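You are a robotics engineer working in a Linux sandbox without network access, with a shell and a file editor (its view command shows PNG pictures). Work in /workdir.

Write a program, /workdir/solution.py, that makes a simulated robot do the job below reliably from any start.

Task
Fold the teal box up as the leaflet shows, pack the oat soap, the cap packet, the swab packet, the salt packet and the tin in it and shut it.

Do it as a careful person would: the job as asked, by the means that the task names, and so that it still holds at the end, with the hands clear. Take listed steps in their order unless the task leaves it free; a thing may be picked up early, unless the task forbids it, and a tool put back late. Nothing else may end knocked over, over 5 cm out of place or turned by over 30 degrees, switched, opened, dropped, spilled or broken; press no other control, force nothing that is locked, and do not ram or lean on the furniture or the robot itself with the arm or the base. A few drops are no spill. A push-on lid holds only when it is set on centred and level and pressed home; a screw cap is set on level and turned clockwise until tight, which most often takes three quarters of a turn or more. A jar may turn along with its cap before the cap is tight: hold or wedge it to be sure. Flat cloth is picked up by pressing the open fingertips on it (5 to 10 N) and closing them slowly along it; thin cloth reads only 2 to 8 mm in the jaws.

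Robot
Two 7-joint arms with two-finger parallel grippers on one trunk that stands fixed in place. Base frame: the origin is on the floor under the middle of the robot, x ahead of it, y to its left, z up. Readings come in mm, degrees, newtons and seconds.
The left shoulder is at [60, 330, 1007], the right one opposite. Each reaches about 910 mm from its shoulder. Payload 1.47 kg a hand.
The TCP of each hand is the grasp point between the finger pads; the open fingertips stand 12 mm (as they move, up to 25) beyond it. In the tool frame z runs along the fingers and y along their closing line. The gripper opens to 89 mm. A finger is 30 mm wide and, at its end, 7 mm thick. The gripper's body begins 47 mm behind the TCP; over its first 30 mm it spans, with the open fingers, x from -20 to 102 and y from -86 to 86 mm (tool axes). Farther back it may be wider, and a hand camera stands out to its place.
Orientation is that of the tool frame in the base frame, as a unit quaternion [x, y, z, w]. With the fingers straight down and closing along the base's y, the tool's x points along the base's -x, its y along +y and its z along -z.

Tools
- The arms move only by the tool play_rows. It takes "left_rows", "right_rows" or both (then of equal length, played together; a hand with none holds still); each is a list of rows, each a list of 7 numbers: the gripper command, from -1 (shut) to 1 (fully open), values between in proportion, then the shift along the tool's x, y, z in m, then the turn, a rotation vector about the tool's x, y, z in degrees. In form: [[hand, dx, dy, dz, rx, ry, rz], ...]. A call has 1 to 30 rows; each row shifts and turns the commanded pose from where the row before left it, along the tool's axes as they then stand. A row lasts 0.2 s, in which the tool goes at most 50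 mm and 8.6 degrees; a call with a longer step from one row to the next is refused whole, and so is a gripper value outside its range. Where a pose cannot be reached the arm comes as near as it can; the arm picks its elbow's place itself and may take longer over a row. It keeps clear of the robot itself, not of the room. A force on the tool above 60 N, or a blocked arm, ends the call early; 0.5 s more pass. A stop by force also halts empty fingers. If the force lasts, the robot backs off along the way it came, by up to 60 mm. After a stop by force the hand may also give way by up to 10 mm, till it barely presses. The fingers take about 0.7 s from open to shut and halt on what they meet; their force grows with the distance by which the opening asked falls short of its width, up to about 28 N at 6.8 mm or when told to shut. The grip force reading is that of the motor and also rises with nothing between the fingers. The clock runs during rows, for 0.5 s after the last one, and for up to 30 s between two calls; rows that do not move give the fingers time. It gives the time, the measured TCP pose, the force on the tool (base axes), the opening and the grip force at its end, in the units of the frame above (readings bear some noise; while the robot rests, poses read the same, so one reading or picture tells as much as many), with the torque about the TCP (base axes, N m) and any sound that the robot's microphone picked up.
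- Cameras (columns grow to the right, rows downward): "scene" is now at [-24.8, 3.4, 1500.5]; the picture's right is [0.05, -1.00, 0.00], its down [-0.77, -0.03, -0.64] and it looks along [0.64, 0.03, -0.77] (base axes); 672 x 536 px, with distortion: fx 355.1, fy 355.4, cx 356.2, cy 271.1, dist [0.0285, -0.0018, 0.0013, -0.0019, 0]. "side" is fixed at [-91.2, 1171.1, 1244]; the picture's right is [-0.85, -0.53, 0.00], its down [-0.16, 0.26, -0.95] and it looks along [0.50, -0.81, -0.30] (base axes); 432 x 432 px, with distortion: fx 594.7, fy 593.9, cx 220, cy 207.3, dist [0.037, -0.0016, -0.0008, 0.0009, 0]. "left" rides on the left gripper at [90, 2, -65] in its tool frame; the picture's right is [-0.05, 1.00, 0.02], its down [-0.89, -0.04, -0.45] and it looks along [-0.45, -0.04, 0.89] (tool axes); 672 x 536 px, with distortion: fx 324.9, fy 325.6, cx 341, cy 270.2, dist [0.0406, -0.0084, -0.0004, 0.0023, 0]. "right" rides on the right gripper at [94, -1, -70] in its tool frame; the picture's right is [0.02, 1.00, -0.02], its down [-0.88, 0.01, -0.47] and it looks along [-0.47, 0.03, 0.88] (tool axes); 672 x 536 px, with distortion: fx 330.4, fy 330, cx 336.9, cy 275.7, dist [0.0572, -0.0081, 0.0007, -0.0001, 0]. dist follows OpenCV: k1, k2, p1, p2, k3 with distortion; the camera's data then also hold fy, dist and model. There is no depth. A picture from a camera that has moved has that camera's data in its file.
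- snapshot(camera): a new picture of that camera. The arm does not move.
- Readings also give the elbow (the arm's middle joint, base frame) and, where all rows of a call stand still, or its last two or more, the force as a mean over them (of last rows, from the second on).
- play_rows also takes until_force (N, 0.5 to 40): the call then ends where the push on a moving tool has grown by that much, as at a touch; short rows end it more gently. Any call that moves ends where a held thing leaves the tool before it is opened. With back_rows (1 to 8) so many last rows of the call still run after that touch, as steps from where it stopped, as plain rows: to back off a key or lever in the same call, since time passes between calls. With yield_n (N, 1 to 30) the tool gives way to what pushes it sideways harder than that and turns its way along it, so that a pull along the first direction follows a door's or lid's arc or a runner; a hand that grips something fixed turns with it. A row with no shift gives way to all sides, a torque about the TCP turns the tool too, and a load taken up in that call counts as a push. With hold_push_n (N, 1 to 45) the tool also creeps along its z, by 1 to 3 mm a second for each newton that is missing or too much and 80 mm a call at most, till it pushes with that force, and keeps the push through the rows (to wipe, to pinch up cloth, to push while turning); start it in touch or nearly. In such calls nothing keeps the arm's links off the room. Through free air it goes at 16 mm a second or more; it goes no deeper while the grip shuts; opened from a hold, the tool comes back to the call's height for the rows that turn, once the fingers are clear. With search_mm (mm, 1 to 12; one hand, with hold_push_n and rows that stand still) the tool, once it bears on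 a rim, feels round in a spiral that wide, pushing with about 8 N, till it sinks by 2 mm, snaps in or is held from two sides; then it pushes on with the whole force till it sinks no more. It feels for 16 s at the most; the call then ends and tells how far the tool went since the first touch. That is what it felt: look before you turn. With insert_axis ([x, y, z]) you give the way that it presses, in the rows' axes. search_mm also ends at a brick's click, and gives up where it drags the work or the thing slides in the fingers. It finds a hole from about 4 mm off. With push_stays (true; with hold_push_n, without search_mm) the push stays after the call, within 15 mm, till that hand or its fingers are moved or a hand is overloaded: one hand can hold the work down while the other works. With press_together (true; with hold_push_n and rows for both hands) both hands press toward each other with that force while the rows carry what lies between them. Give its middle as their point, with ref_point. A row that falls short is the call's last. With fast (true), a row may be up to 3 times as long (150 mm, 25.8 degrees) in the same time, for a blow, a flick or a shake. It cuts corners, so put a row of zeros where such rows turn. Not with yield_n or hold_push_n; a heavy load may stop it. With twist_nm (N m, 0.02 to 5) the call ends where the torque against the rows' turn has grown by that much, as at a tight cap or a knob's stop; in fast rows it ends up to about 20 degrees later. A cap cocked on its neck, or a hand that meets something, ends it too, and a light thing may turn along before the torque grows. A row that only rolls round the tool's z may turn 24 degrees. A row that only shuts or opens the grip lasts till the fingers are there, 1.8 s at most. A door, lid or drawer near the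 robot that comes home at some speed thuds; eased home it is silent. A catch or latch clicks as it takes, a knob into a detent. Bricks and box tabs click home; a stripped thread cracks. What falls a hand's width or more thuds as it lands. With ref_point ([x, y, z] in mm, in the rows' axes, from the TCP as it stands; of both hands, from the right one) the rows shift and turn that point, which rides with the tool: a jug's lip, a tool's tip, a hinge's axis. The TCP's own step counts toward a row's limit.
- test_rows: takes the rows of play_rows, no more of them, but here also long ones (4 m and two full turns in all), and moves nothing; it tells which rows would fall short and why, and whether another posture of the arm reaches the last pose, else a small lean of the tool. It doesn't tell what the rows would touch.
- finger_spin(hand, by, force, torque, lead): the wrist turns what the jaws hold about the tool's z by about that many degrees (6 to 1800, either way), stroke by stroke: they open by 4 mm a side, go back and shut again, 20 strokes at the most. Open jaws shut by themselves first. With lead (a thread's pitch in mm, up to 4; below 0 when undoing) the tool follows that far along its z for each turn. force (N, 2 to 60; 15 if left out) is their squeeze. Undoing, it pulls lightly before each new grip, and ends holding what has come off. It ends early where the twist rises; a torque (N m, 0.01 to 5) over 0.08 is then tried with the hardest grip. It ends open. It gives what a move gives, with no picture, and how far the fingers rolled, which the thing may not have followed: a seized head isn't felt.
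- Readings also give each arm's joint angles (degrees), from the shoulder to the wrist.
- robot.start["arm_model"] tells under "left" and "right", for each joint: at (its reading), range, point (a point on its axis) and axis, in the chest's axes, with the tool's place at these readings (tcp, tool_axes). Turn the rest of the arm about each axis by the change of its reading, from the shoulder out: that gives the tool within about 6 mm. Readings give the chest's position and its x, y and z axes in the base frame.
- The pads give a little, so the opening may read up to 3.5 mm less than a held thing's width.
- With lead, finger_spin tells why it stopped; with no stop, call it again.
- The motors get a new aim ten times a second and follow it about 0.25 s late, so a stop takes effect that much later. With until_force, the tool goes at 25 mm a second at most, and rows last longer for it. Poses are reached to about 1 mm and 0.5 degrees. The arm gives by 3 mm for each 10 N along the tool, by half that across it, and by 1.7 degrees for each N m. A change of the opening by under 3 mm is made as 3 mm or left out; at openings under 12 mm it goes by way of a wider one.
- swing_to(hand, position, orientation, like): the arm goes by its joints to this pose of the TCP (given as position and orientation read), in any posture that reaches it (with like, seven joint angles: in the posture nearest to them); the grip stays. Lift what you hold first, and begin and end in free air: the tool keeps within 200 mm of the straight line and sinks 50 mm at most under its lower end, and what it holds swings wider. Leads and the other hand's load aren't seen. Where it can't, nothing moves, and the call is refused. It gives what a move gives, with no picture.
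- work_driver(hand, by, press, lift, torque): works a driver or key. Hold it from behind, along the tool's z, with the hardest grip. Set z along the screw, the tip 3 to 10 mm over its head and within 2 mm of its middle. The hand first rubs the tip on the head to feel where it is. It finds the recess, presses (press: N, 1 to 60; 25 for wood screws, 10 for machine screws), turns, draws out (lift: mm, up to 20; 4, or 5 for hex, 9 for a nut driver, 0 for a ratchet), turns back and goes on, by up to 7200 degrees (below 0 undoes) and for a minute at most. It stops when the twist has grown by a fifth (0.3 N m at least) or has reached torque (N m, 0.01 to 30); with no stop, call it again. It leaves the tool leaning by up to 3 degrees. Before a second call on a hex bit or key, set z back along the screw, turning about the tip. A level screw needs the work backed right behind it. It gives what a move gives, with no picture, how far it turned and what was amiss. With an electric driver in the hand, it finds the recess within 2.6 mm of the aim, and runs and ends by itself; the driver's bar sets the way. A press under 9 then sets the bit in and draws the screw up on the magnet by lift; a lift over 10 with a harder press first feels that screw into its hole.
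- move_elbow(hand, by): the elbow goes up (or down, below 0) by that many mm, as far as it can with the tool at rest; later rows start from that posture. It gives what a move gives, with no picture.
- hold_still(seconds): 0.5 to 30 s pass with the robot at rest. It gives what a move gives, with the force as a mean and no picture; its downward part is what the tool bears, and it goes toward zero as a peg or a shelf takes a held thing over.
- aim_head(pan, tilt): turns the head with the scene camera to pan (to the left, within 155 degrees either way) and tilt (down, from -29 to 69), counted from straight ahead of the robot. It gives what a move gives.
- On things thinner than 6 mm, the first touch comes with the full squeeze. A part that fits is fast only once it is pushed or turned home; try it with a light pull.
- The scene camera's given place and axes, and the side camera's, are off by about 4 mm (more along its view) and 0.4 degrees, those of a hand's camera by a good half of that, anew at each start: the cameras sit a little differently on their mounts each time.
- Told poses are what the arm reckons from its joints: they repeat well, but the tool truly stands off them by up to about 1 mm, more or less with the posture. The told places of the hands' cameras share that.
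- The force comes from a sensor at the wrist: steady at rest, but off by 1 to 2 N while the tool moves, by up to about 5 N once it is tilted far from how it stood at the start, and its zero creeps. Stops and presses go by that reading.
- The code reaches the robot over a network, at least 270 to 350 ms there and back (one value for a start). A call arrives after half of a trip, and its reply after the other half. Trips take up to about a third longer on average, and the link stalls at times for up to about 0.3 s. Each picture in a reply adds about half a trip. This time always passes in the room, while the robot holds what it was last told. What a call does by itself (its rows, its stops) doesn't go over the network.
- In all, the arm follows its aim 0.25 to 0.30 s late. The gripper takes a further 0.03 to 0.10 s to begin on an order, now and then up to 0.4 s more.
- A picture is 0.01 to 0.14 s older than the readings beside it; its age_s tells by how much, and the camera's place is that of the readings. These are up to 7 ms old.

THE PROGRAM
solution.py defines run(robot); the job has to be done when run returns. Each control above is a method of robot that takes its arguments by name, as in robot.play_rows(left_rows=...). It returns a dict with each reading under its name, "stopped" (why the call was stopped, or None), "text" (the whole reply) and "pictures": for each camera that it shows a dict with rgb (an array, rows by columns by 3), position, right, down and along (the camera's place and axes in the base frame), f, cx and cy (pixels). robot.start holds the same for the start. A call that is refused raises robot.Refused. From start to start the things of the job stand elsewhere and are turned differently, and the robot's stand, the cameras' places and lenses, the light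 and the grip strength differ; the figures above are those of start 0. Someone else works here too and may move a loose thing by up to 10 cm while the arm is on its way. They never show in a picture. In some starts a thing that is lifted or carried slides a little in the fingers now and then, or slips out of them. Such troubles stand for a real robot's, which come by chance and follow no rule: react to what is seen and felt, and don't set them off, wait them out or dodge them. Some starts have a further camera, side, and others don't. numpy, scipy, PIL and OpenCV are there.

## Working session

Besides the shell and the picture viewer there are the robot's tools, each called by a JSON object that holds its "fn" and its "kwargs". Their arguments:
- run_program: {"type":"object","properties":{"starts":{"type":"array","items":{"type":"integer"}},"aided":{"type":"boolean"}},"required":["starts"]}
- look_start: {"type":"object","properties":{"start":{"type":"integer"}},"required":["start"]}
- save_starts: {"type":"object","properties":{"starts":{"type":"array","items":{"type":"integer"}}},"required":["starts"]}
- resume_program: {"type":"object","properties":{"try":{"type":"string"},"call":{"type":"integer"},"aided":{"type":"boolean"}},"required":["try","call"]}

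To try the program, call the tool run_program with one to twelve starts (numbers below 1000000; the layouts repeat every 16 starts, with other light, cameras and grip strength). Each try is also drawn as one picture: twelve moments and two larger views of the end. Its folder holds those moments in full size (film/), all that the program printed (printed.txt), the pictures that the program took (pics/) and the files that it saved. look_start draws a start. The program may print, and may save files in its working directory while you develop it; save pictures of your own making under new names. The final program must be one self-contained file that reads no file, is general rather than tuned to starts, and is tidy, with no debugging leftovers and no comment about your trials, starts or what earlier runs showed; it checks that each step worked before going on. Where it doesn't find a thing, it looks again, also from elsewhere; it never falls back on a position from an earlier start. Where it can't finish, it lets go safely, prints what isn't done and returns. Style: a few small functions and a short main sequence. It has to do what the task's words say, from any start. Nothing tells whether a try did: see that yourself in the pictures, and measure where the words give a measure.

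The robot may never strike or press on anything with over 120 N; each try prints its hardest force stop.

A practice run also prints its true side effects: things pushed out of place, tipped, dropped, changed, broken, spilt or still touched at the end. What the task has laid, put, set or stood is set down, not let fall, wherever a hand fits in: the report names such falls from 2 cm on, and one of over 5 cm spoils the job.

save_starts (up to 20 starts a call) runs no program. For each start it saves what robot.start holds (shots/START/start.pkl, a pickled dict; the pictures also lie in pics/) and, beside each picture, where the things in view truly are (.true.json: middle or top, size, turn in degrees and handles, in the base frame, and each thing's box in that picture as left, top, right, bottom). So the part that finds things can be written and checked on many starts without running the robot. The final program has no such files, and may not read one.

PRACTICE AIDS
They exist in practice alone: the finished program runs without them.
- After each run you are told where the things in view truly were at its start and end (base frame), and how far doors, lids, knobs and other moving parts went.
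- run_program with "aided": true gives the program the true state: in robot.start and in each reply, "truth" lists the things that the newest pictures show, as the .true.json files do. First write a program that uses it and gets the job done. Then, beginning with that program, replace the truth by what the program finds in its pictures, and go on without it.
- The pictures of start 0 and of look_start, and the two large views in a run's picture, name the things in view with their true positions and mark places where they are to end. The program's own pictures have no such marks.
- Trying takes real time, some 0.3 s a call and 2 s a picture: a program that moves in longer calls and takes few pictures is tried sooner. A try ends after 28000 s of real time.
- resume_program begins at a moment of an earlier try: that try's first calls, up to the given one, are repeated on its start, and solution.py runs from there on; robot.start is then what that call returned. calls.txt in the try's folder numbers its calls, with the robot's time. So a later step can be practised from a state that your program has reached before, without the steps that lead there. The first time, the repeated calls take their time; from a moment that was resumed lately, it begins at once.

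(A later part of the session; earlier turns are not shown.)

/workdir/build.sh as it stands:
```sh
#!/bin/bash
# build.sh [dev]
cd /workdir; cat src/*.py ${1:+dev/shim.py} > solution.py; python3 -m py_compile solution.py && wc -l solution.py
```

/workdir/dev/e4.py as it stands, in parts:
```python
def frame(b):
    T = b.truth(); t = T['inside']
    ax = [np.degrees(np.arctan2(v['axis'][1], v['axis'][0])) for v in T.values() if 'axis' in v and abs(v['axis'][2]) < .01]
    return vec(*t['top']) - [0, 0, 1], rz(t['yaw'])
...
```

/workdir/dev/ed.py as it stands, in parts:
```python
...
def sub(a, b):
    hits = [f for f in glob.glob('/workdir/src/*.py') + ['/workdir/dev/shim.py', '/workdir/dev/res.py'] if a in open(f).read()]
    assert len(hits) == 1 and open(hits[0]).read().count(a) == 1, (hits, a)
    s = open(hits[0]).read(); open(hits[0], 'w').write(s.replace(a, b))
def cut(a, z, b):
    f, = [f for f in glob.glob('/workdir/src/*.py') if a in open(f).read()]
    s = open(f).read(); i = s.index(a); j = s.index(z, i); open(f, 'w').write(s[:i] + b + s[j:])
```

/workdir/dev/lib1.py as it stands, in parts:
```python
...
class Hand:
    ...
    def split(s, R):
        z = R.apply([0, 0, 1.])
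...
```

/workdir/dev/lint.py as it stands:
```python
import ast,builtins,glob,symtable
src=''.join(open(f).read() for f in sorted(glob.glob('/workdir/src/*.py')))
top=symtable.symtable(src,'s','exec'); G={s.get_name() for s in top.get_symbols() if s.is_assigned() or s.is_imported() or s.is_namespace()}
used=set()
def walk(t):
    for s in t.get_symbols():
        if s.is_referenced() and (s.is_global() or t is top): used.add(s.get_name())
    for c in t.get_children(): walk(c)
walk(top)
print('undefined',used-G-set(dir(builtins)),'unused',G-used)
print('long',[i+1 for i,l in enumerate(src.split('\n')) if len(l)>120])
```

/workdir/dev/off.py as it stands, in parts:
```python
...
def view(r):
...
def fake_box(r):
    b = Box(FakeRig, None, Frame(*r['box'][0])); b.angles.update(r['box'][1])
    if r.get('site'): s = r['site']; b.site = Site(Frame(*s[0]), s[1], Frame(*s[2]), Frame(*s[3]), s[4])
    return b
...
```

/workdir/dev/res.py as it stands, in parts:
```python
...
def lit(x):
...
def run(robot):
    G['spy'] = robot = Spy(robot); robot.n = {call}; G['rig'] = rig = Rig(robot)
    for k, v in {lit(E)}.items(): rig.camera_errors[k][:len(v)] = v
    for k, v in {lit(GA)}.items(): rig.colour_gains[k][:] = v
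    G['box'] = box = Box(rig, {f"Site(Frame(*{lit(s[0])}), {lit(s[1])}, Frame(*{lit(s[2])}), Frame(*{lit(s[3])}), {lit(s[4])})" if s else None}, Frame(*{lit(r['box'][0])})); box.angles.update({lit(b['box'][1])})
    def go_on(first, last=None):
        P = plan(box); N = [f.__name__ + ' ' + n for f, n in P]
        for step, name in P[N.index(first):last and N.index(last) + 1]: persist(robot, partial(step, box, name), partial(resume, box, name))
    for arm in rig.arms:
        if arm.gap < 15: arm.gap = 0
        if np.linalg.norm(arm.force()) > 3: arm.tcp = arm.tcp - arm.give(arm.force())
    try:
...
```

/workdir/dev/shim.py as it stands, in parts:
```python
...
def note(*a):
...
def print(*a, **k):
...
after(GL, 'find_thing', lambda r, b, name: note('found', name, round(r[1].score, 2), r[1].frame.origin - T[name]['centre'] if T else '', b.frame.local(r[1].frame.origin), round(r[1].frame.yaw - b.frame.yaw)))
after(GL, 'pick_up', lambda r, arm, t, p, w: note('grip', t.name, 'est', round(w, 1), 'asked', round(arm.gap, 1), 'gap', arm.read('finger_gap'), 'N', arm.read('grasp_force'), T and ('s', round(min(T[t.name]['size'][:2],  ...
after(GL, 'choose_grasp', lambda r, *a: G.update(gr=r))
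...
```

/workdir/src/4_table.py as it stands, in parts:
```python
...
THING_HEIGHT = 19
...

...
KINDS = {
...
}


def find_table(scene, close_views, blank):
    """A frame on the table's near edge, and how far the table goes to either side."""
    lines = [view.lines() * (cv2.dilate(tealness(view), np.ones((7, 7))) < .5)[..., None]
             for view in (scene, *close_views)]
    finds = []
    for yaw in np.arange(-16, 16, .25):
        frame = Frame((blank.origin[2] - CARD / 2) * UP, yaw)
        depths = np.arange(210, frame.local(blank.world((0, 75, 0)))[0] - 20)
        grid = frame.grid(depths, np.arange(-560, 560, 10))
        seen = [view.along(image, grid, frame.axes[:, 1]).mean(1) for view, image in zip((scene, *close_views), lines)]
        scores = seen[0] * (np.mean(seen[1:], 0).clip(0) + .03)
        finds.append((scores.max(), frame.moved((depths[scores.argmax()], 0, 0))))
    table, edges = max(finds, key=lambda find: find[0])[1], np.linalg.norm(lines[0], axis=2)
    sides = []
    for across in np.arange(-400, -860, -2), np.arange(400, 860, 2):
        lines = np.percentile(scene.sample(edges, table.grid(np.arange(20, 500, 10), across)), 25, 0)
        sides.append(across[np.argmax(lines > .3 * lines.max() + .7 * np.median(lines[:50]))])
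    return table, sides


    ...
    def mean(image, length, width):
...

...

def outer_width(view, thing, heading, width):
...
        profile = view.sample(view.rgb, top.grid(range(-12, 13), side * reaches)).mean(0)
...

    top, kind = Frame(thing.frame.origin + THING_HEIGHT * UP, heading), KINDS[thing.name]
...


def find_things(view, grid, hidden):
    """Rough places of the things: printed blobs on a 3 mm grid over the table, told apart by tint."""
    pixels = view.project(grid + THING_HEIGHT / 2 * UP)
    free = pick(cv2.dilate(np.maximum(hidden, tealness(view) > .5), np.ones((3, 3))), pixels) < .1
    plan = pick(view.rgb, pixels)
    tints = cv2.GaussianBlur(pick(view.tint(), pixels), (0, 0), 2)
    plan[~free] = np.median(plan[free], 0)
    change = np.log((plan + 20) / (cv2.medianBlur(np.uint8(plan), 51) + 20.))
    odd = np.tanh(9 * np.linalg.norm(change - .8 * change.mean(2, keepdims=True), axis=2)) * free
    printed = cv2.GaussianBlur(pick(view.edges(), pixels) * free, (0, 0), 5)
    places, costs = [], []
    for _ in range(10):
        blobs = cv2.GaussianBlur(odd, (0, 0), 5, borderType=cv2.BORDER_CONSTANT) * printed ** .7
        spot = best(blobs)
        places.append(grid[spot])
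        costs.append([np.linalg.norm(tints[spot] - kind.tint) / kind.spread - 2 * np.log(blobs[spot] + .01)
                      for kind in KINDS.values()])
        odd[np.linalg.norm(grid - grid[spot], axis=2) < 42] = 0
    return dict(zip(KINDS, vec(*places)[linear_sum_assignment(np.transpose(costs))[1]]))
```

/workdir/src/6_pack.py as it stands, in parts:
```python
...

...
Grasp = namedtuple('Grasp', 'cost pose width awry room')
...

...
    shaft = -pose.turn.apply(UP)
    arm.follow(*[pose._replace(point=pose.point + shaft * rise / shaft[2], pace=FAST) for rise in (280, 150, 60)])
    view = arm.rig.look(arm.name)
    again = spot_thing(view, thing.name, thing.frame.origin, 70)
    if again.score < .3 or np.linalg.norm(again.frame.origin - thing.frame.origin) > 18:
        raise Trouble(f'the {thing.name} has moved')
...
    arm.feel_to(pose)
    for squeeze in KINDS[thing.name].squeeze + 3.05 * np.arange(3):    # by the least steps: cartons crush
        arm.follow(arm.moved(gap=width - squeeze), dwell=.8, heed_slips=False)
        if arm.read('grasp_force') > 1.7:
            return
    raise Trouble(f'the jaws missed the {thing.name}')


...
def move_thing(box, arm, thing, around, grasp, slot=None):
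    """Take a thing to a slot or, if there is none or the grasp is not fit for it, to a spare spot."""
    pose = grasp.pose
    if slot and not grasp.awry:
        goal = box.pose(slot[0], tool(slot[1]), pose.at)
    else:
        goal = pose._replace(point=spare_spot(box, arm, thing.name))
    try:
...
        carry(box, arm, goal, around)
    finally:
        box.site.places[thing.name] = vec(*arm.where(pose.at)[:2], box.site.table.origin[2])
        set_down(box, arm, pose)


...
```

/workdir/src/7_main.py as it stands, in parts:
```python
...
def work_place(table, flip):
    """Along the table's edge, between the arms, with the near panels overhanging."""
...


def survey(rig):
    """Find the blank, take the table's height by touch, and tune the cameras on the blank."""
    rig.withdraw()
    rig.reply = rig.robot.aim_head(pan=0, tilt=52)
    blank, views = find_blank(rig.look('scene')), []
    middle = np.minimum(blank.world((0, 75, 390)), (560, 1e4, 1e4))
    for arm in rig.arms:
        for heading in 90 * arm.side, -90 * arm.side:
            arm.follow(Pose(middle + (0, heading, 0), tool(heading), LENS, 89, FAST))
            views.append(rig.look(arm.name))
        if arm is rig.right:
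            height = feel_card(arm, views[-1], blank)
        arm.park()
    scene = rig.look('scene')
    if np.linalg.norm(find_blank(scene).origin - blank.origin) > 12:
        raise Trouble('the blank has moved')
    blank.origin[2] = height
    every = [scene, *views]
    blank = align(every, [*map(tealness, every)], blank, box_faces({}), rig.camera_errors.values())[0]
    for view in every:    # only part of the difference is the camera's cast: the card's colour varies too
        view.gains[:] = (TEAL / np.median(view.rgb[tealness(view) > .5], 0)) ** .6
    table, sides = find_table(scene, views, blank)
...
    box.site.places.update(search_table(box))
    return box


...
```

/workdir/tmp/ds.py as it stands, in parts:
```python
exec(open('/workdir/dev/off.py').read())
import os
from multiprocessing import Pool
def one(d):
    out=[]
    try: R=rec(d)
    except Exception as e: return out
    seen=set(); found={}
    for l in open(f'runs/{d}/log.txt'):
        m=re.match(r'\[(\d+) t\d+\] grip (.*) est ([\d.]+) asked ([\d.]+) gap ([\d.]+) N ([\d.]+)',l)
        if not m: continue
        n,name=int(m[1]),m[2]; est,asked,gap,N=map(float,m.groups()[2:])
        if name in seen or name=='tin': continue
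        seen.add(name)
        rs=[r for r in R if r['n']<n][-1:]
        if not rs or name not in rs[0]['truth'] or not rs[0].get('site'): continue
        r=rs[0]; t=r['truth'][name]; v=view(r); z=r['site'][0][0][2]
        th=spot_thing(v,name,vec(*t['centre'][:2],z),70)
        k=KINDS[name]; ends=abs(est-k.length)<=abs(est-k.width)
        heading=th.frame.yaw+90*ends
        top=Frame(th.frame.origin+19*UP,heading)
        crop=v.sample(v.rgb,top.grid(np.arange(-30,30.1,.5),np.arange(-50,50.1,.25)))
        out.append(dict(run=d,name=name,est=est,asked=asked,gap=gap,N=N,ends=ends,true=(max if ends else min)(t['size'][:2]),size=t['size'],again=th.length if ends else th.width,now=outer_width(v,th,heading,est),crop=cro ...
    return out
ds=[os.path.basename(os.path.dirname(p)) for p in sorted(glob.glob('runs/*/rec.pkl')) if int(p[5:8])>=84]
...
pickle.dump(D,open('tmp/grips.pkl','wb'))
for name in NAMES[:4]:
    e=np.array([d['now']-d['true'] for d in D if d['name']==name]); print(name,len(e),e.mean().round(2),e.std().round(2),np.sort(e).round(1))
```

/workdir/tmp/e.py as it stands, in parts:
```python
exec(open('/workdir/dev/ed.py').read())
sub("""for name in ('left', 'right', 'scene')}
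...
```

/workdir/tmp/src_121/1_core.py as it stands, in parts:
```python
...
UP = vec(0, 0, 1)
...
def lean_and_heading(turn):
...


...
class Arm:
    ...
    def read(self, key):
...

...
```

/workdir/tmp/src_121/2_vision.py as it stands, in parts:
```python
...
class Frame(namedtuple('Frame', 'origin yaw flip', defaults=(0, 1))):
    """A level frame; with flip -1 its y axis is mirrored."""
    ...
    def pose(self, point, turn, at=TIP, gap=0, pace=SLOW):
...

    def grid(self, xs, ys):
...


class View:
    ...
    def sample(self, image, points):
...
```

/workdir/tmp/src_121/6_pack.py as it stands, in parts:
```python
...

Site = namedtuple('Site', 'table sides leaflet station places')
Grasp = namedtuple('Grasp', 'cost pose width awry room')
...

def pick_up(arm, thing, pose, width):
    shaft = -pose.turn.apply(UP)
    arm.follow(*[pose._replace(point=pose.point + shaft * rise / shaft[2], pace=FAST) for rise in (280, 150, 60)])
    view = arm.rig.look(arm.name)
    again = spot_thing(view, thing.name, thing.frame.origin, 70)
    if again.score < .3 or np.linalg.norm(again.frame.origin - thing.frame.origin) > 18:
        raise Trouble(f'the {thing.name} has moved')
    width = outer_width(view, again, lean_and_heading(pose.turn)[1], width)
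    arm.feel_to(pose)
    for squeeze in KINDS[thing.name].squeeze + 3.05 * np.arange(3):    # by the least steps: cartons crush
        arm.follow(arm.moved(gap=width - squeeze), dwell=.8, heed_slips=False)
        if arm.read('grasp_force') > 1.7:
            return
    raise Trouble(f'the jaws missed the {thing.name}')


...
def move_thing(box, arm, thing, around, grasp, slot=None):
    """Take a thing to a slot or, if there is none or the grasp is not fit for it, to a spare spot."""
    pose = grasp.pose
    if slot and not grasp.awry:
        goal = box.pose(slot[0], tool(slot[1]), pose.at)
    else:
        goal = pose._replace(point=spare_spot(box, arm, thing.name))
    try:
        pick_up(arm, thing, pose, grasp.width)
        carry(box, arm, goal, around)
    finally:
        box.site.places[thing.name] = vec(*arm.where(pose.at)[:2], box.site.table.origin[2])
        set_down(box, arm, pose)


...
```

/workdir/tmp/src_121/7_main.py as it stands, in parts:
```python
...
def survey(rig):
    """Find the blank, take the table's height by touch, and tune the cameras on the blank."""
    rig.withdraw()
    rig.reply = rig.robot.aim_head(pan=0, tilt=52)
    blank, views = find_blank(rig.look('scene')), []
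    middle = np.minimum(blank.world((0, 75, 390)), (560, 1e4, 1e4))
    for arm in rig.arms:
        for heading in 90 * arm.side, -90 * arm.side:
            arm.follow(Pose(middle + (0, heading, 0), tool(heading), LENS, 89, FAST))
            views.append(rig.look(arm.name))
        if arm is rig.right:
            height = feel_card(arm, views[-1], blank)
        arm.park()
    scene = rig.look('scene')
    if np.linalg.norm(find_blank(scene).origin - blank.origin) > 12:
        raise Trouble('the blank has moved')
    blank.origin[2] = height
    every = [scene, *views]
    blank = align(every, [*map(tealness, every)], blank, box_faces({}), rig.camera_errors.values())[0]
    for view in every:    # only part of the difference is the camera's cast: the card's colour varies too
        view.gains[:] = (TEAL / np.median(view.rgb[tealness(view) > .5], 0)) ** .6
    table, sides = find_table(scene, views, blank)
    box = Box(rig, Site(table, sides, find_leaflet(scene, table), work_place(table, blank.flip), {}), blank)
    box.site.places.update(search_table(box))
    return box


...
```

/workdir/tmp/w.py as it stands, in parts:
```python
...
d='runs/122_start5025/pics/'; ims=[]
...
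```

```bash
cd /workdir && python3 - <<'E'
exec(open('/workdir/dev/ed.py').read())
cut("# A thing's usual size,", "def find_table", '''# A thing's usual size, the share by which that may differ, whether a printed border passes for its
# edge and how far under its size the jaws aim; then its tint, and how far the light may shift that.
Kind = namedtuple('Kind', 'length width play bordered squeeze tint spread')
KINDS = {
    'oat soap': Kind(63, 43, .08, True, 4.8, (.24, .12), .14),
    'cap packet': Kind(50, 50, .005, False, 4.2, (.105, -.12), .11),
    'swab packet': Kind(76, 34, .08, False, 4.3, (.025, .005), .11),
    'salt packet': Kind(56, 40, .08, True, 3.8, (-.045, -.17), .115),
    'tin': Kind(45, 45, .08, False, 4, (.39, -.06), .175),
}


''')
cut("def outer_width", "def find_things", '''def outer_width(view, thing, heading, width):
    """A thing's width across a heading; for one with a border, out to the last change of colour."""
    def reach(side):
        profile = view.sample(view.rgb, top.grid(range(-12, 13), side * reaches)).mean(0)
        change = np.gradient(np.log(profile + 20), axis=0)
        change = np.linalg.norm(change - .8 * change.mean(1, keepdims=True), axis=1)
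        return reaches[change >= maximum_filter1d(change, 3).clip(change.max() / 4)].max()

    top, kind = Frame(thing.frame.origin + THING_HEIGHT * UP, heading), KINDS[thing.name]
    reaches, usual = width / 2 + np.arange(-4, 4, .25), min(kind[:2], key=lambda size: abs(size - width))
    return np.clip(reach(1) + reach(-1) if kind.bordered else width, usual * (1 - kind.play), usual * (1 + kind.play))


''')
sub("'table sides leaflet station places'", "'table sides leaflet station widths places'")
sub("work_place(table, blank.flip), {}), blank)", "work_place(table, blank.flip), {}, {}), blank)")
sub("def pick_up(arm, thing, pose, width):", "def pick_up(arm, thing, pose, width, widths):")
sub("""    width = outer_width(view, again, lean_and_heading(pose.turn)[1], width)
""", """    measured = outer_width(view, again, lean_and_heading(pose.turn)[1], width)
    width = widths.setdefault((thing.name, width > thing.width), measured)    # as it was before any dent
""")
sub("pick_up(arm, thing, pose, grasp.width)", "pick_up(arm, thing, pose, grasp.width, box.site.widths)")
E
diff -r tmp/src_121 src; cat dev/ed.py
```

```text
diff -r tmp/src_121/4_table.py src/4_table.py
9,11c9,11
< # A thing's usual size, the share by which that may differ, the width of its printed border and
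< # how far under its size the jaws aim; then its tint, and how far the light may shift that.
< Kind = namedtuple('Kind', 'length width play border squeeze tint spread')
---
> # A thing's usual size, the share by which that may differ, whether a printed border passes for its
> # edge and how far under its size the jaws aim; then its tint, and how far the light may shift that.
> Kind = namedtuple('Kind', 'length width play bordered squeeze tint spread')
13,17c13,17
<     'oat soap': Kind(63, 43, .08, 4, 5.2, (.24, .12), .14),
<     'cap packet': Kind(50, 50, .005, 4, 4.2, (.105, -.12), .11),
<     'swab packet': Kind(76, 34, .08, 0, 4.3, (.025, .005), .11),
<     'salt packet': Kind(56, 40, .08, 4, 4, (-.045, -.17), .115),
<     'tin': Kind(45, 45, .08, 4, 4, (.39, -.06), .175),
---
>     'oat soap': Kind(63, 43, .08, True, 4.8, (.24, .12), .14),
>     'cap packet': Kind(50, 50, .005, False, 4.2, (.105, -.12), .11),
>     'swab packet': Kind(76, 34, .08, False, 4.3, (.025, .005), .11),
>     'salt packet': Kind(56, 40, .08, True, 3.8, (-.045, -.17), .115),
>     'tin': Kind(45, 45, .08, False, 4, (.39, -.06), .175),
90,93c90,91
<     """A thing's width across a heading, where a printed border may have passed for its edge."""
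<     top, kind = Frame(thing.frame.origin + THING_HEIGHT * UP, heading), KINDS[thing.name]
<     reaches, outer = width / 2 + np.arange(-4, kind.border, .25), 0
<     for side in 1, -1:
---
>     """A thing's width across a heading; for one with a border, out to the last change of colour."""
>     def reach(side):
95,98c93,99
<         change = np.linalg.norm(np.gradient(np.log(profile + 20), axis=0), axis=1)
<         outer += reaches[change >= .35 * change.max()].max()
<     usual = min(kind[:2], key=lambda size: abs(size - width))
<     return np.clip(outer if outer > width + 1.5 else width, usual * (1 - kind.play), usual * (1 + kind.play))
---
>         change = np.gradient(np.log(profile + 20), axis=0)
>         change = np.linalg.norm(change - .8 * change.mean(1, keepdims=True), axis=1)
>         return reaches[change >= maximum_filter1d(change, 3).clip(change.max() / 4)].max()
> 
>     top, kind = Frame(thing.frame.origin + THING_HEIGHT * UP, heading), KINDS[thing.name]
>     reaches, usual = width / 2 + np.arange(-4, 4, .25), min(kind[:2], key=lambda size: abs(size - width))
>     return np.clip(reach(1) + reach(-1) if kind.bordered else width, usual * (1 - kind.play), usual * (1 + kind.play))
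diff -r tmp/src_121/6_pack.py src/6_pack.py
5c5
< Site = namedtuple('Site', 'table sides leaflet station places')
---
> Site = namedtuple('Site', 'table sides leaflet station widths places')
104c104
< def pick_up(arm, thing, pose, width):
---
> def pick_up(arm, thing, pose, width, widths):
111c111,112
<     width = outer_width(view, again, lean_and_heading(pose.turn)[1], width)
---
>     measured = outer_width(view, again, lean_and_heading(pose.turn)[1], width)
>     width = widths.setdefault((thing.name, width > thing.width), measured)    # as it was before any dent
209c210
<         pick_up(arm, thing, pose, grasp.width)
---
>         pick_up(arm, thing, pose, grasp.width, box.site.widths)
diff -r tmp/src_121/7_main.py src/7_main.py
51c51
<     box = Box(rig, Site(table, sides, find_leaflet(scene, table), work_place(table, blank.flip), {}), blank)
---
>     box = Box(rig, Site(table, sides, find_leaflet(scene, table), work_place(table, blank.flip), {}, {}), blank)
import glob
def sub(a, b):
    hits = [f for f in glob.glob('/workdir/src/*.py') + ['/workdir/dev/shim.py', '/workdir/dev/res.py'] if a in open(f).read()]
    assert len(hits) == 1 and open(hits[0]).read().count(a) == 1, (hits, a)
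    s = open(hits[0]).read(); open(hits[0], 'w').write(s.replace(a, b))
def cut(a, z, b):
    f, = [f for f in glob.glob('/workdir/src/*.py') if a in open(f).read()]
    s = open(f).read(); i = s.index(a); j = s.index(z, i); open(f, 'w').write(s[:i] + b + s[j:])
```

```bash
cd /workdir && python3 - <<'E'
exec(open('/workdir/dev/ed.py').read())
sub("Frame(*{lit(s[3])}), {lit(s[4])})", "Frame(*{lit(s[3])}), dict(), {lit(s[-1])})")
sub("lambda r, arm, t, p, w: note('grip'", "lambda r, arm, t, p, w, ws: note('grip'")
s=open('dev/off.py').read(); open('dev/off.py','w').write(s.replace("Frame(*s[3]), s[4])","Frame(*s[3]), {}, s[-1])"))
s=open('tmp/ds.py').read()
s=s.replace(" or name=='tin'","").replace("NAMES[:4]","NAMES").replace("import os\n","import os\nKINDS['tin']=KINDS['tin']._replace(bordered=True)\n").replace("np.sort(e).round(1))","np.sort(e).round(1)[[0,1,2,3,-4,-3,-2,-1]])")
s+="""
for k,f in ('est',lambda d:d['est']-d['true']),('old s',lambda d:d['true']-d['asked']),('N',lambda d:d['N']),('dent',lambda d:d['true']-d['gap']):
    e=np.array([f(d) for d in D if d['name']=='tin']); print('tin',k,e.mean().round(2),e.std().round(2),np.sort(e).round(1)[[0,1,2,3,-4,-3,-2,-1]])
"""
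open('tmp/ds.py','w').write(s)
E
python3 tmp/ds.py; python3 tmp/w.py | grep "^ Thing" | awk '{print $NF}'; ./build.sh && python3 dev/lint.py; cp tmp/solution_121.py solution.py
```

```text
oat soap 69 -0.33 0.75 [-2.7 -2.2 -1.7 -1.7  0.8  0.8  1.   1.9]
cap packet 71 0.07 0.1 [-0.2 -0.2 -0.2 -0.2  0.1  0.1  0.1  0.1]
swab packet 69 0.23 0.52 [-2.  -1.1 -0.8 -0.8  0.9  1.1  1.2  1.2]
salt packet 69 -0.54 0.62 [-2.  -1.9 -1.9 -1.6  0.4  0.5  0.5  0.7]
tin 71 -0.63 2.11 [-4.  -3.6 -3.6 -3.4  4.5  4.8  5.   5.8]
tin est -2.39 1.2 [-5.  -4.5 -4.4 -4.4 -0.5 -0.5 -0.5  0. ]
tin old s 4.14 0.92 [1.7 2.8 2.8 2.9 5.5 5.9 7.  7. ]
tin N 17.82 3.27 [ 3.1  3.5  5.  15.9 20.7 20.8 21.  27.5]
tin dent 0.44 0.36 [-0.3 -0.2 -0.1 -0.1  1.   1.   1.1  1.5]
57.86200000000001
54.708000000000006
1451 solution.py
undefined set() unused {'run', 'mirrored'}
long []
```

```bash
cd /workdir && sed -i "s/Kind(45, 45, .08, False, 4, /Kind(45, 45, .08, False, 3, /" src/4_table.py && ./build.sh && python3 dev/lint.py && cp -r src tmp/src_125 && cp solution.py tmp/solution_125.py && md5sum solution.py
```

```text
1451 solution.py
undefined set() unused {'run', 'mirrored'}
long []
e1f8c34ffc1dd29872b8c71d6d34fbe8  solution.py
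```

{"fn": "run_program", "kwargs": {"starts": [5025,5033,5034,5035,5036,5037,5038,5039]}}

```text
start 5025: the program ran to its end; ended at 1496 s after 715 calls; force stops 0; side effects: none; picture: runs/125_start5025/film.png
truly, at the start (base frame, mm): teal box middle [609.0, -215.0, 746.0], turned -15.0 degrees; oat soap middle [825.0, 206.0, 755.0], turned 73.0 degrees; teal box inside top [609.0, -214.0, 747.0], turned -15.0 degrees; cap packet middle [539.0, -588.0, 754.0], turned -31.0 degrees; swab packet middle [454.0, -450.0, 754.0], turned 98.0 degrees; salt packet middle [597.0, 237.0, 755.0], turned -133.0 degrees; tin middle [754.0, -457.0, 755.0], turned -32.0 degrees; teal box left lid wing middle [569.0, 32.0, 746.0], turned to 0.0 degrees (shut 90.0, open 0.0); teal box left back ear middle [531.0, -77.0, 746.0], turned to 0.0 degrees (shut 90.0, open 0.0); teal box lid middle [666.0, 2.0, 746.0], turned to 0.0 degrees (shut 90.0, open 0.0); teal box lid flap middle [694.0, 105.0, 746.0], turned to 0.0 degrees (shut 90.0, open 0.0); teal box back wall middle [638.0, -104.0, 746.0], turned to -0.0 degrees (shut 90.0, open 0.0); teal box left side middle [502.0, -187.0, 746.0], turned to -0.0 degrees (shut 90.0, open 0.0); teal box right lid wing middle [766.0, -20.0, 746.0], turned to 0.0 degrees (shut 90.0, open 0.0); teal box right back ear middle [745.0, -133.0, 746.0], turned to 0.0 degrees (shut 90.0, open 0.0)
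truly, at the end (base frame, mm): teal box middle [518.0, -124.0, 746.0], turned -6.0 degrees; oat soap middle [469.0, -144.0, 757.0], turned 84.0 degrees; teal box inside top [518.0, -123.0, 747.0], turned -6.0 degrees; cap packet middle [491.0, -74.0, 756.0], turned -96.0 degrees; swab packet middle [556.0, -156.0, 756.0], turned 84.0 degrees; salt packet middle [516.0, -152.0, 757.0], turned -96.0 degrees; tin middle [560.0, -79.0, 757.0], turned -125.0 degrees
truly, parts that move: teal box left lid wing turns from 90 (shut) to 0 (open) degrees: 0 at the start, 0 to 163.6 on the way, 95.9 at the end; teal box left back ear turns from 90 (shut) to 0 (open) degrees: 0 at the start, -48.7 to 167.1 on the way, 95.8 at the end; teal box lid turns from 90 (shut) to 0 (open) degrees: 0 at the start, -1.4 to 92.8 on the way, 92.8 at the end; teal box lid flap turns from 90 (shut) to 0 (open) degrees: 0 at the start, 0 to 104.2 on the way, 87.3 at the end; teal box back wall turns from 90 (shut) to 0 (open) degrees: -0 at the start, -0.5 to 90.6 on the way, 89.3 at the end; teal box left side turns from 90 (shut) to 0 (open) degrees: -0 at the start, -0 to 154.9 on the way, 90.7 at the end; teal box right lid wing turns from 90 (shut) to 0 (open) degrees: 0 at the start, 0 to 164.3 on the way, 96.3 at the end; teal box right back ear turns from 90 (shut) to 0 (open) degrees: 0 at the start, -28.6 to 156.6 on the way, 89.6 at the end
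A step went wrong: the salt packet has moved.
The box is folded, packed and shut.

start 5033: the program ran to its end; ended at 1557 s after 738 calls; force stops 0; side effects: none; picture: runs/125_start5033/film.png
truly, at the start (base frame, mm): teal box middle [449.0, -39.0, 751.0], turned -33.0 degrees; oat soap middle [455.0, 338.0, 760.0], turned -133.0 degrees; teal box inside top [450.0, -38.0, 752.0], turned -33.0 degrees; cap packet middle [406.0, -273.0, 759.0], turned 86.0 degrees; swab packet middle [621.0, -317.0, 759.0], turned -74.0 degrees; salt packet middle [375.0, 253.0, 760.0], turned 125.0 degrees; tin middle [541.0, -389.0, 759.0], turned 123.0 degrees; teal box left back ear middle [419.0, 116.0, 751.0], turned to 0.0 degrees (shut 90.0, open 0.0); teal box back wall middle [512.0, 56.0, 751.0], turned to -0.0 degrees (shut 90.0, open 0.0); teal box left lid wing middle [490.0, 208.0, 751.0], turned to 0.0 degrees (shut 90.0, open 0.0); teal box lid middle [573.0, 149.0, 751.0], turned to 0.0 degrees (shut 90.0, open 0.0); teal box left side middle [357.0, 22.0, 751.0], turned to -0.0 degrees (shut 90.0, open 0.0); teal box right back ear middle [604.0, -5.0, 751.0], turned to 0.0 degrees (shut 90.0, open 0.0); teal box right lid wing middle [660.0, 96.0, 751.0], turned to 0.0 degrees (shut 90.0, open 0.0); teal box lid flap middle [631.0, 238.0, 751.0], turned to 0.0 degrees (shut 90.0, open 0.0); teal box right side middle [542.0, -100.0, 751.0], turned to -0.0 degrees (shut 90.0, open 0.0)
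truly, at the end (base frame, mm): teal box middle [422.0, -122.0, 751.0], turned -2.0 degrees; oat soap middle [372.0, -144.0, 762.0], turned 87.0 degrees; teal box inside top [422.0, -121.0, 752.0], turned -2.0 degrees; cap packet middle [389.0, -78.0, 761.0], turned 89.0 degrees; swab packet middle [463.0, -147.0, 761.0], turned -91.0 degrees; salt packet middle [420.0, -150.0, 762.0], turned 88.0 degrees; tin middle [459.0, -74.0, 761.0], turned 101.0 degrees
truly, parts that move: teal box left back ear turns from 90 (shut) to 0 (open) degrees: 0 at the start, -41.6 to 157.1 on the way, 89.5 at the end; teal box back wall turns from 90 (shut) to 0 (open) degrees: -0 at the start, -0.1 to 90.5 on the way, 87.9 at the end; teal box left lid wing turns from 90 (shut) to 0 (open) degrees: 0 at the start, 0 to 160 on the way, 93.7 at the end; teal box lid turns from 90 (shut) to 0 (open) degrees: 0 at the start, -1.5 to 93.9 on the way, 93.9 at the end; teal box left side turns from 90 (shut) to 0 (open) degrees: -0 at the start, -0 to 153.2 on the way, 90 at the end; teal box right back ear turns from 90 (shut) to 0 (open) degrees: 0 at the start, -45.6 to 156 on the way, 89.5 at the end; teal box right lid wing turns from 90 (shut) to 0 (open) degrees: 0 at the start, 0 to 161 on the way, 93.9 at the end; teal box lid flap turns from 90 (shut) to 0 (open) degrees: 0 at the start, 0 to 103.4 on the way, 86 at the end
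The box is folded, packed and shut.

start 5034: the program ran to its end; ended at 1671 s after 833 calls; force stops 0; side effects: none; picture: runs/125_start5034/film.png
truly, at the start (base frame, mm): teal box middle [622.0, -184.0, 745.0], turned 43.0 degrees; oat soap middle [512.0, -521.0, 754.0], turned 0.0 degrees; teal box inside top [621.0, -183.0, 746.0], turned 43.0 degrees; cap packet middle [481.0, -383.0, 753.0], turned -131.0 degrees; swab packet middle [717.0, 244.0, 754.0], turned -178.0 degrees; salt packet middle [537.0, -452.0, 755.0], turned -37.0 degrees; tin middle [617.0, 216.0, 754.0], turned 167.0 degrees; teal box lid flap middle [397.0, 59.0, 745.0], turned to -0.0 degrees (shut 90.0, open 0.0); teal box lid middle [469.0, -19.0, 745.0], turned to -0.0 degrees (shut 90.0, open 0.0); teal box left lid wing middle [392.0, -85.0, 745.0], turned to 0.0 degrees (shut 90.0, open 0.0); teal box right lid wing middle [541.0, 53.0, 745.0], turned to 0.0 degrees (shut 90.0, open 0.0); teal box left side middle [541.0, -259.0, 745.0], turned to -0.0 degrees (shut 90.0, open 0.0); teal box left back ear middle [464.0, -175.0, 745.0], turned to 0.0 degrees (shut 90.0, open 0.0); teal box back wall middle [544.0, -100.0, 745.0], turned to -0.0 degrees (shut 90.0, open 0.0); teal box left front ear middle [619.0, -342.0, 745.0], turned to -0.0 degrees (shut 90.0, open 0.0); teal box right back ear middle [626.0, -26.0, 745.0], turned to 0.0 degrees (shut 90.0, open 0.0)
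truly, at the end (base frame, mm): teal box middle [548.0, -127.0, 745.0], turned -8.0 degrees; oat soap middle [494.0, -144.0, 756.0], turned 81.0 degrees; teal box inside top [548.0, -126.0, 746.0], turned -8.0 degrees; cap packet middle [521.0, -75.0, 755.0], turned 171.0 degrees; swab packet middle [583.0, -159.0, 756.0], turned 81.0 degrees; salt packet middle [540.0, -153.0, 757.0], turned 81.0 degrees; tin middle [588.0, -87.0, 756.0], turned 59.0 degrees
truly, parts that move: teal box lid flap turns from 90 (shut) to 0 (open) degrees: -0 at the start, -0 to 103.1 on the way, 87.1 at the end; teal box lid turns from 90 (shut) to 0 (open) degrees: -0 at the start, -1.4 to 92.8 on the way, 92.8 at the end; teal box left lid wing turns from 90 (shut) to 0 (open) degrees: 0 at the start, 0 to 162.2 on the way, 95 at the end; teal box right lid wing turns from 90 (shut) to 0 (open) degrees: 0 at the start, 0 to 161.3 on the way, 94.4 at the end; teal box left side turns from 90 (shut) to 0 (open) degrees: -0 at the start, -0 to 150.4 on the way, 89.4 at the end; teal box left back ear turns from 90 (shut) to 0 (open) degrees: 0 at the start, -28.4 to 165.6 on the way, 92 at the end; teal box back wall turns from 90 (shut) to 0 (open) degrees: -0 at the start, -0.1 to 90.6 on the way, 88 at the end; teal box left front ear turns from 90 (shut) to 0 (open) degrees: -0 at the start, -28.5 to 156.2 on the way, 89.6 at the end
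A step went wrong: the fingers met something on their way.
A step went wrong: stopped in row 10 (right hand): the held thing left the tool; the commanded pose is now the measured one.
A step went wrong: stopped in row 19 (right hand): the held thing left the tool; the commanded pose is now the measured one.
The box is folded, packed and shut.

start 5035: the program ran to its end; ended at 1486 s after 681 calls; force stops 0; side effects: guest salt broken; picture: runs/125_start5035/film.png
truly, at the start (base frame, mm): teal box middle [623.0, -165.0, 747.0], turned -11.0 degrees; oat soap middle [715.0, -483.0, 757.0], turned 41.0 degrees; teal box inside top [623.0, -164.0, 748.0], turned -11.0 degrees; cap packet middle [649.0, 335.0, 755.0], turned 110.0 degrees; swab packet middle [434.0, -415.0, 755.0], turned 84.0 degrees; salt packet middle [518.0, 259.0, 756.0], turned -10.0 degrees; tin middle [492.0, -392.0, 755.0], turned 41.0 degrees; teal box inner wall middle [589.0, -334.0, 747.0], turned to -0.0 degrees (shut 90.0, open 0.0); teal box wall top middle [595.0, -306.0, 747.0], turned to -0.0 degrees (shut 90.0, open 0.0); teal box left front ear middle [493.0, -255.0, 747.0], turned to -0.0 degrees (shut 90.0, open 0.0); teal box front wall middle [601.0, -277.0, 747.0], turned to -0.0 degrees (shut 90.0, open 0.0); teal box left lid wing middle [569.0, 79.0, 747.0], turned to 0.0 degrees (shut 90.0, open 0.0); teal box left back ear middle [537.0, -32.0, 747.0], turned to 0.0 degrees (shut 90.0, open 0.0); teal box right front ear middle [709.0, -298.0, 747.0], turned to -0.0 degrees (shut 90.0, open 0.0); teal box left side middle [515.0, -143.0, 747.0], turned to -0.0 degrees (shut 90.0, open 0.0); teal box lid middle [667.0, 55.0, 747.0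], turned to 0.0 degrees (shut 90.0, open 0.0)
truly, at the end (base frame, mm): teal box middle [534.0, -123.0, 747.0], turned -5.0 degrees; oat soap middle [483.0, -141.0, 759.0], turned 84.0 degrees; teal box inside top [534.0, -122.0, 748.0], turned -5.0 degrees; cap packet middle [504.0, -71.0, 757.0], turned -5.0 degrees; swab packet middle [572.0, -154.0, 757.0], turned 85.0 degrees; salt packet middle [528.0, -149.0, 758.0], turned -95.0 degrees; tin middle [572.0, -79.0, 757.0], turned -31.0 degrees
truly, parts that move: teal box inner wall turns from 90 (shut) to 0 (open) degrees: -0 at the start, -0 to 105.3 on the way, 90.9 at the end; teal box wall top turns from 90 (shut) to 0 (open) degrees: -0 at the start, -0 to 99.2 on the way, 88.3 at the end; teal box left front ear turns from 90 (shut) to 0 (open) degrees: -0 at the start, -47.4 to 158.1 on the way, 89.6 at the end; teal box front wall turns from 90 (shut) to 0 (open) degrees: -0 at the start, -0 to 90.7 on the way, 89.5 at the end; teal box left lid wing turns from 90 (shut) to 0 (open) degrees: 0 at the start, 0 to 161.7 on the way, 94.9 at the end; teal box left back ear turns from 90 (shut) to 0 (open) degrees: 0 at the start, -47.3 to 169.3 on the way, 97.4 at the end; teal box right front ear turns from 90 (shut) to 0 (open) degrees: -0 at the start, -29.9 to 158.1 on the way, 89.6 at the end; teal box left side turns from 90 (shut) to 0 (open) degrees: -0 at the start, -0 to 154.6 on the way, 90.4 at the end
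The box is folded, packed and shut.

start 5036: the program ran to its end; ended at 1552 s after 733 calls; force stops 0; side effects: none; picture: runs/125_start5036/film.png
truly, at the start (base frame, mm): teal box middle [436.0, -2.0, 747.0], turned 2.0 degrees; oat soap middle [665.0, -271.0, 756.0], turned 60.0 degrees; teal box inside top [436.0, -1.0, 748.0], turned 2.0 degrees; cap packet middle [547.0, 392.0, 755.0], turned 48.0 degrees; swab packet middle [532.0, -316.0, 755.0], turned 29.0 degrees; salt packet middle [751.0, -38.0, 755.0], turned 144.0 degrees; tin middle [474.0, 375.0, 755.0], turned 161.0 degrees; teal box wall top middle [440.0, -146.0, 747.0], turned to -0.0 degrees (shut 90.0, open 0.0); teal box front wall middle [439.0, -116.0, 747.0], turned to -0.0 degrees (shut 90.0, open 0.0); teal box inner wall middle [440.0, -175.0, 747.0], turned to -0.0 degrees (shut 90.0, open 0.0); teal box right front ear middle [549.0, -113.0, 747.0], turned to -0.0 degrees (shut 90.0, open 0.0); teal box left front ear middle [329.0, -119.0, 747.0], turned to -0.0 degrees (shut 90.0, open 0.0); teal box left back ear middle [323.0, 108.0, 747.0], turned to 0.0 degrees (shut 90.0, open 0.0); teal box right side middle [546.0, 1.0, 747.0], turned to -0.0 degrees (shut 90.0, open 0.0); teal box left side middle [325.0, -5.0, 747.0], turned to -0.0 degrees (shut 90.0, open 0.0); teal box back wall middle [433.0, 112.0, 747.0], turned to -0.0 degrees (shut 90.0, open 0.0)
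truly, at the end (base frame, mm): teal box middle [440.0, -122.0, 747.0], turned 3.0 degrees; oat soap middle [392.0, -148.0, 758.0], turned 93.0 degrees; teal box inside top [440.0, -120.0, 748.0], turned 3.0 degrees; cap packet middle [405.0, -72.0, 757.0], turned -87.0 degrees; swab packet middle [483.0, -146.0, 757.0], turned 92.0 degrees; salt packet middle [442.0, -148.0, 757.0], turned 93.0 degrees; tin middle [474.0, -72.0, 757.0], turned -7.0 degrees
truly, parts that move: teal box wall top turns from 90 (shut) to 0 (open) degrees: -0 at the start, -0.1 to 100.2 on the way, 88.7 at the end; teal box front wall turns from 90 (shut) to 0 (open) degrees: -0 at the start, -0 to 91 on the way, 89.5 at the end; teal box inner wall turns from 90 (shut) to 0 (open) degrees: -0 at the start, -0 to 105.4 on the way, 90.6 at the end; teal box right front ear turns from 90 (shut) to 0 (open) degrees: -0 at the start, -31.2 to 147.7 on the way, 89.6 at the end; teal box left front ear turns from 90 (shut) to 0 (open) degrees: -0 at the start, -56.3 to 160.5 on the way, 89.6 at the end; teal box left back ear turns from 90 (shut) to 0 (open) degrees: 0 at the start, -56.3 to 159.5 on the way, 89.8 at the end; teal box right side turns from 90 (shut) to 0 (open) degrees: -0 at the start, -0 to 151.1 on the way, 89.4 at the end; teal box left side turns from 90 (shut) to 0 (open) degrees: -0 at the start, -0 to 156.8 on the way, 91.3 at the end
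The box is folded, packed and shut.

start 5037: the program ran to its end; ended at 1623 s after 763 calls; force stops 0; side effects: none; picture: runs/125_start5037/film.png
truly, at the start (base frame, mm): teal box middle [440.0, 8.0, 739.0], turned 14.0 degrees; oat soap middle [486.0, -340.0, 748.0], turned -137.0 degrees; teal box inside top [440.0, 9.0, 740.0], turned 14.0 degrees; cap packet middle [366.0, -318.0, 747.0], turned -11.0 degrees; swab packet middle [604.0, -259.0, 746.0], turned 96.0 degrees; salt packet middle [518.0, 385.0, 748.0], turned -41.0 degrees; tin middle [381.0, 299.0, 750.0], turned 75.0 degrees; teal box inner wall middle [484.0, -159.0, 739.0], turned to -0.0 degrees (shut 90.0, open 0.0); teal box wall top middle [476.0, -131.0, 739.0], turned to -0.0 degrees (shut 90.0, open 0.0); teal box front wall middle [469.0, -103.0, 739.0], turned to -0.0 degrees (shut 90.0, open 0.0); teal box left front ear middle [362.0, -130.0, 739.0], turned to -0.0 degrees (shut 90.0, open 0.0); teal box back wall middle [412.0, 119.0, 739.0], turned to -0.0 degrees (shut 90.0, open 0.0); teal box right back ear middle [519.0, 145.0, 739.0], turned to 0.0 degrees (shut 90.0, open 0.0); teal box lid middle [384.0, 226.0, 739.0], turned to -0.0 degrees (shut 90.0, open 0.0); teal box right front ear middle [576.0, -75.0, 739.0], turned to -0.0 degrees (shut 90.0, open 0.0); teal box right side middle [548.0, 36.0, 739.0], turned to -0.0 degrees (shut 90.0, open 0.0)
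truly, at the end (base frame, mm): teal box middle [385.0, -121.0, 739.0], turned -2.0 degrees; oat soap middle [334.0, -143.0, 750.0], turned -93.0 degrees; teal box inside top [385.0, -120.0, 740.0], turned -2.0 degrees; cap packet middle [352.0, -74.0, 749.0], turned -92.0 degrees; swab packet middle [422.0, -148.0, 748.0], turned 88.0 degrees; salt packet middle [378.0, -148.0, 750.0], turned -92.0 degrees; tin middle [420.0, -75.0, 750.0], turned -115.0 degrees
truly, parts that move: teal box inner wall turns from 90 (shut) to 0 (open) degrees: -0 at the start, -0 to 98.5 on the way, 91.2 at the end; teal box wall top turns from 90 (shut) to 0 (open) degrees: -0 at the start, -0.3 to 99.1 on the way, 88 at the end; teal box front wall turns from 90 (shut) to 0 (open) degrees: -0 at the start, -0 to 90.7 on the way, 89.5 at the end; teal box left front ear turns from 90 (shut) to 0 (open) degrees: -0 at the start, -44.3 to 160.5 on the way, 89.6 at the end; teal box back wall turns from 90 (shut) to 0 (open) degrees: -0 at the start, -0.1 to 90.5 on the way, 88.7 at the end; teal box right back ear turns from 90 (shut) to 0 (open) degrees: 0 at the start, -27.3 to 154.4 on the way, 89.5 at the end; teal box lid turns from 90 (shut) to 0 (open) degrees: -0 at the start, -1.5 to 92.3 on the way, 92.3 at the end; teal box right front ear turns from 90 (shut) to 0 (open) degrees: -0 at the start, -27.4 to 159.7 on the way, 89.6 at the end
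A step went wrong: stopped in row 1 (right hand): the held thing left the tool; the commanded pose is now the measured one.
The box is folded, packed and shut.

start 5038: the program ran to its end; ended at 1517 s after 727 calls; force stops 0; side effects: none; picture: runs/125_start5038/film.png
truly, at the start (base frame, mm): teal box middle [544.0, -126.0, 739.0], turned 3.0 degrees; oat soap middle [416.0, -421.0, 748.0], turned 135.0 degrees; teal box inside top [544.0, -125.0, 740.0], turned 3.0 degrees; cap packet middle [542.0, -418.0, 747.0], turned 0.0 degrees; swab packet middle [804.0, 201.0, 748.0], turned -177.0 degrees; salt packet middle [411.0, 268.0, 748.0], turned 91.0 degrees; tin middle [647.0, -289.0, 749.0], turned -101.0 degrees; teal box left lid wing middle [432.0, 97.0, 739.0], turned to 0.0 degrees (shut 90.0, open 0.0); teal box left front ear middle [439.0, -245.0, 739.0], turned to -0.0 degrees (shut 90.0, open 0.0); teal box lid middle [534.0, 98.0, 739.0], turned to 0.0 degrees (shut 90.0, open 0.0); teal box lid flap middle [529.0, 204.0, 739.0], turned to 0.0 degrees (shut 90.0, open 0.0); teal box inner wall middle [552.0, -299.0, 739.0], turned to 0.0 degrees (shut 90.0, open 0.0); teal box wall top middle [551.0, -270.0, 739.0], turned to 0.0 degrees (shut 90.0, open 0.0); teal box front wall middle [549.0, -240.0, 739.0], turned to -0.0 degrees (shut 90.0, open 0.0); teal box left back ear middle [429.0, -18.0, 739.0], turned to 0.0 degrees (shut 90.0, open 0.0); teal box back wall middle [539.0, -12.0, 739.0], turned to -0.0 degrees (shut 90.0, open 0.0)
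truly, at the end (base frame, mm): teal box middle [398.0, -118.0, 739.0], turned -5.0 degrees; oat soap middle [347.0, -137.0, 750.0], turned -96.0 degrees; teal box inside top [398.0, -117.0, 740.0], turned -5.0 degrees; cap packet middle [367.0, -69.0, 749.0], turned -6.0 degrees; swab packet middle [436.0, -145.0, 750.0], turned 85.0 degrees; salt packet middle [394.0, -142.0, 750.0], turned 85.0 degrees; tin middle [436.0, -76.0, 750.0], turned -102.0 degrees
truly, parts that move: teal box left lid wing turns from 90 (shut) to 0 (open) degrees: 0 at the start, 0 to 161.5 on the way, 94.6 at the end; teal box left front ear turns from 90 (shut) to 0 (open) degrees: -0 at the start, -41.5 to 158.2 on the way, 89.6 at the end; teal box lid turns from 90 (shut) to 0 (open) degrees: 0 at the start, -1.5 to 91.5 on the way, 91.5 at the end; teal box lid flap turns from 90 (shut) to 0 (open) degrees: 0 at the start, 0 to 104.6 on the way, 88.7 at the end; teal box inner wall turns from 90 (shut) to 0 (open) degrees: 0 at the start, 0 to 105.5 on the way, 92 at the end; teal box wall top turns from 90 (shut) to 0 (open) degrees: 0 at the start, -0.2 to 98.6 on the way, 87.2 at the end; teal box front wall turns from 90 (shut) to 0 (open) degrees: -0 at the start, -0 to 90.7 on the way, 89.5 at the end; teal box left back ear turns from 90 (shut) to 0 (open) degrees: 0 at the start, -41.5 to 165.1 on the way, 92.7 at the end
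The box is folded, packed and shut.

start 5039: the program ran to its end; ended at 1460 s after 699 calls; force stops 0; side effects: none; picture: runs/125_start5039/film.png
truly, at the start (base frame, mm): teal box middle [593.0, -50.0, 739.0], turned 29.0 degrees; oat soap middle [484.0, 389.0, 747.0], turned 43.0 degrees; teal box inside top [592.0, -49.0, 740.0], turned 29.0 degrees; cap packet middle [708.0, -395.0, 747.0], turned -154.0 degrees; swab packet middle [813.0, 369.0, 747.0], turned 36.0 degrees; salt packet middle [781.0, -259.0, 747.0], turned -27.0 degrees; tin middle [514.0, -382.0, 748.0], turned 158.0 degrees; teal box right lid wing middle [571.0, 199.0, 739.0], turned to 0.0 degrees (shut 90.0, open 0.0); teal box right back ear middle [635.0, 103.0, 739.0], turned to 0.0 degrees (shut 90.0, open 0.0); teal box lid middle [484.0, 147.0, 739.0], turned to 0.0 degrees (shut 90.0, open 0.0); teal box lid flap middle [433.0, 240.0, 739.0], turned to 0.0 degrees (shut 90.0, open 0.0); teal box left front ear middle [551.0, -203.0, 739.0], turned to -0.0 degrees (shut 90.0, open 0.0); teal box back wall middle [538.0, 50.0, 739.0], turned to -0.0 degrees (shut 90.0, open 0.0); leaflet middle [864.0, 93.0, 871.0], turned -82.0 degrees; teal box left side middle [496.0, -103.0, 739.0], turned to -0.0 degrees (shut 90.0, open 0.0); teal box right side middle [690.0, 4.0, 739.0], turned to -0.0 degrees (shut 90.0, open 0.0)
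truly, at the end (base frame, mm): teal box middle [469.0, -122.0, 739.0], turned -4.0 degrees; oat soap middle [418.0, -142.0, 749.0], turned -95.0 degrees; teal box inside top [469.0, -121.0, 740.0], turned -4.0 degrees; cap packet middle [438.0, -72.0, 749.0], turned 85.0 degrees; swab packet middle [507.0, -152.0, 749.0], turned -94.0 degrees; salt packet middle [465.0, -149.0, 749.0], turned -95.0 degrees; tin middle [507.0, -77.0, 750.0], turned 130.0 degrees
truly, parts that move: teal box right lid wing turns from 90 (shut) to 0 (open) degrees: 0 at the start, 0 to 162.7 on the way, 95.1 at the end; teal box right back ear turns from 90 (shut) to 0 (open) degrees: 0 at the start, -27.7 to 160.2 on the way, 89.5 at the end; teal box lid turns from 90 (shut) to 0 (open) degrees: 0 at the start, -1.4 to 92.8 on the way, 92.8 at the end; teal box lid flap turns from 90 (shut) to 0 (open) degrees: 0 at the start, 0 to 104.3 on the way, 87.3 at the end; teal box left front ear turns from 90 (shut) to 0 (open) degrees: -0 at the start, -42.3 to 159.4 on the way, 89.6 at the end; teal box back wall turns from 90 (shut) to 0 (open) degrees: -0 at the start, -0.1 to 90.6 on the way, 89 at the end; teal box left side turns from 90 (shut) to 0 (open) degrees: -0 at the start, -0 to 153.4 on the way, 89.5 at the end; teal box right side turns from 90 (shut) to 0 (open) degrees: -0 at the start, -0 to 150 on the way, 89.4 at the end
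The box is folded, packed and shut.
```

```bash
cd /workdir; python3 - <<'E'
import glob,json,numpy as np
d='runs/125_start5035'
calls=[l.split() for l in open(d+'/calls.txt')]
snaps=[c for c in calls if c[-1]=='snapshot']
ps=sorted(glob.glob(d+'/pics/*.json'),key=lambda p:int(p.split('/')[-1].split('_')[0]))
L=list(zip(snaps[::-1],ps[::-1]))[::-1]
for (c0,p0),(c,p) in zip(L,L[1:]):
    a,b=(np.array(json.load(open(q))['position']) for q in (p0,p))
    if a[2]>1130 and b[2]<960 and 'scene' not in p0 and int(c[0])-int(c0[0])>1: print(c0[0],p0[-14:],a.round(),c[0],p[-14:],b.round(),[x[1] for x in calls[int(c[0])-1:int(c[0])+5]])
E
```

```text
46 /060_left.json [ 516.  252. 1150.] 48 /063_left.json [539. 353. 899.] ['114.8', '118.5', '120.9', '122.4', '125.5', '126.6']
67 086_right.json [ 478. -389. 1144.] 69 089_right.json [ 577. -395.  902.] ['158.8', '162.7', '165.1', '166.5', '168.7', '169.8']
486 534_right.json [ 709. -483. 1144.] 488 536_right.json [ 771. -547.  899.] ['1075.8', '1079.6', '1081.9', '1083.4', '1089.1', '1090.3']
510 /558_left.json [ 652.  329. 1149.] 512 /560_left.json [740. 366. 901.] ['1124.3', '1128.0', '1130.1', '1131.6', '1138.9', '1141.9']
535 583_right.json [ 429. -408. 1144.] 537 585_right.json [ 423. -499.  902.] ['1177.2', '1181.1', '1183.4', '1184.9', '1189.4', '1190.5']
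559 /607_left.json [ 558.  420. 1149.] 561 /609_left.json [574. 516. 900.] ['1227.5', '1231.3', '1233.7', '1235.6', '1237.8', '1239.3']
586 634_right.json [ 557. -452. 1144.] 588 636_right.json [ 641. -492.  902.] ['1288.7', '1292.4', '1294.8', '1296.3', '1303.4', '1304.5']
```

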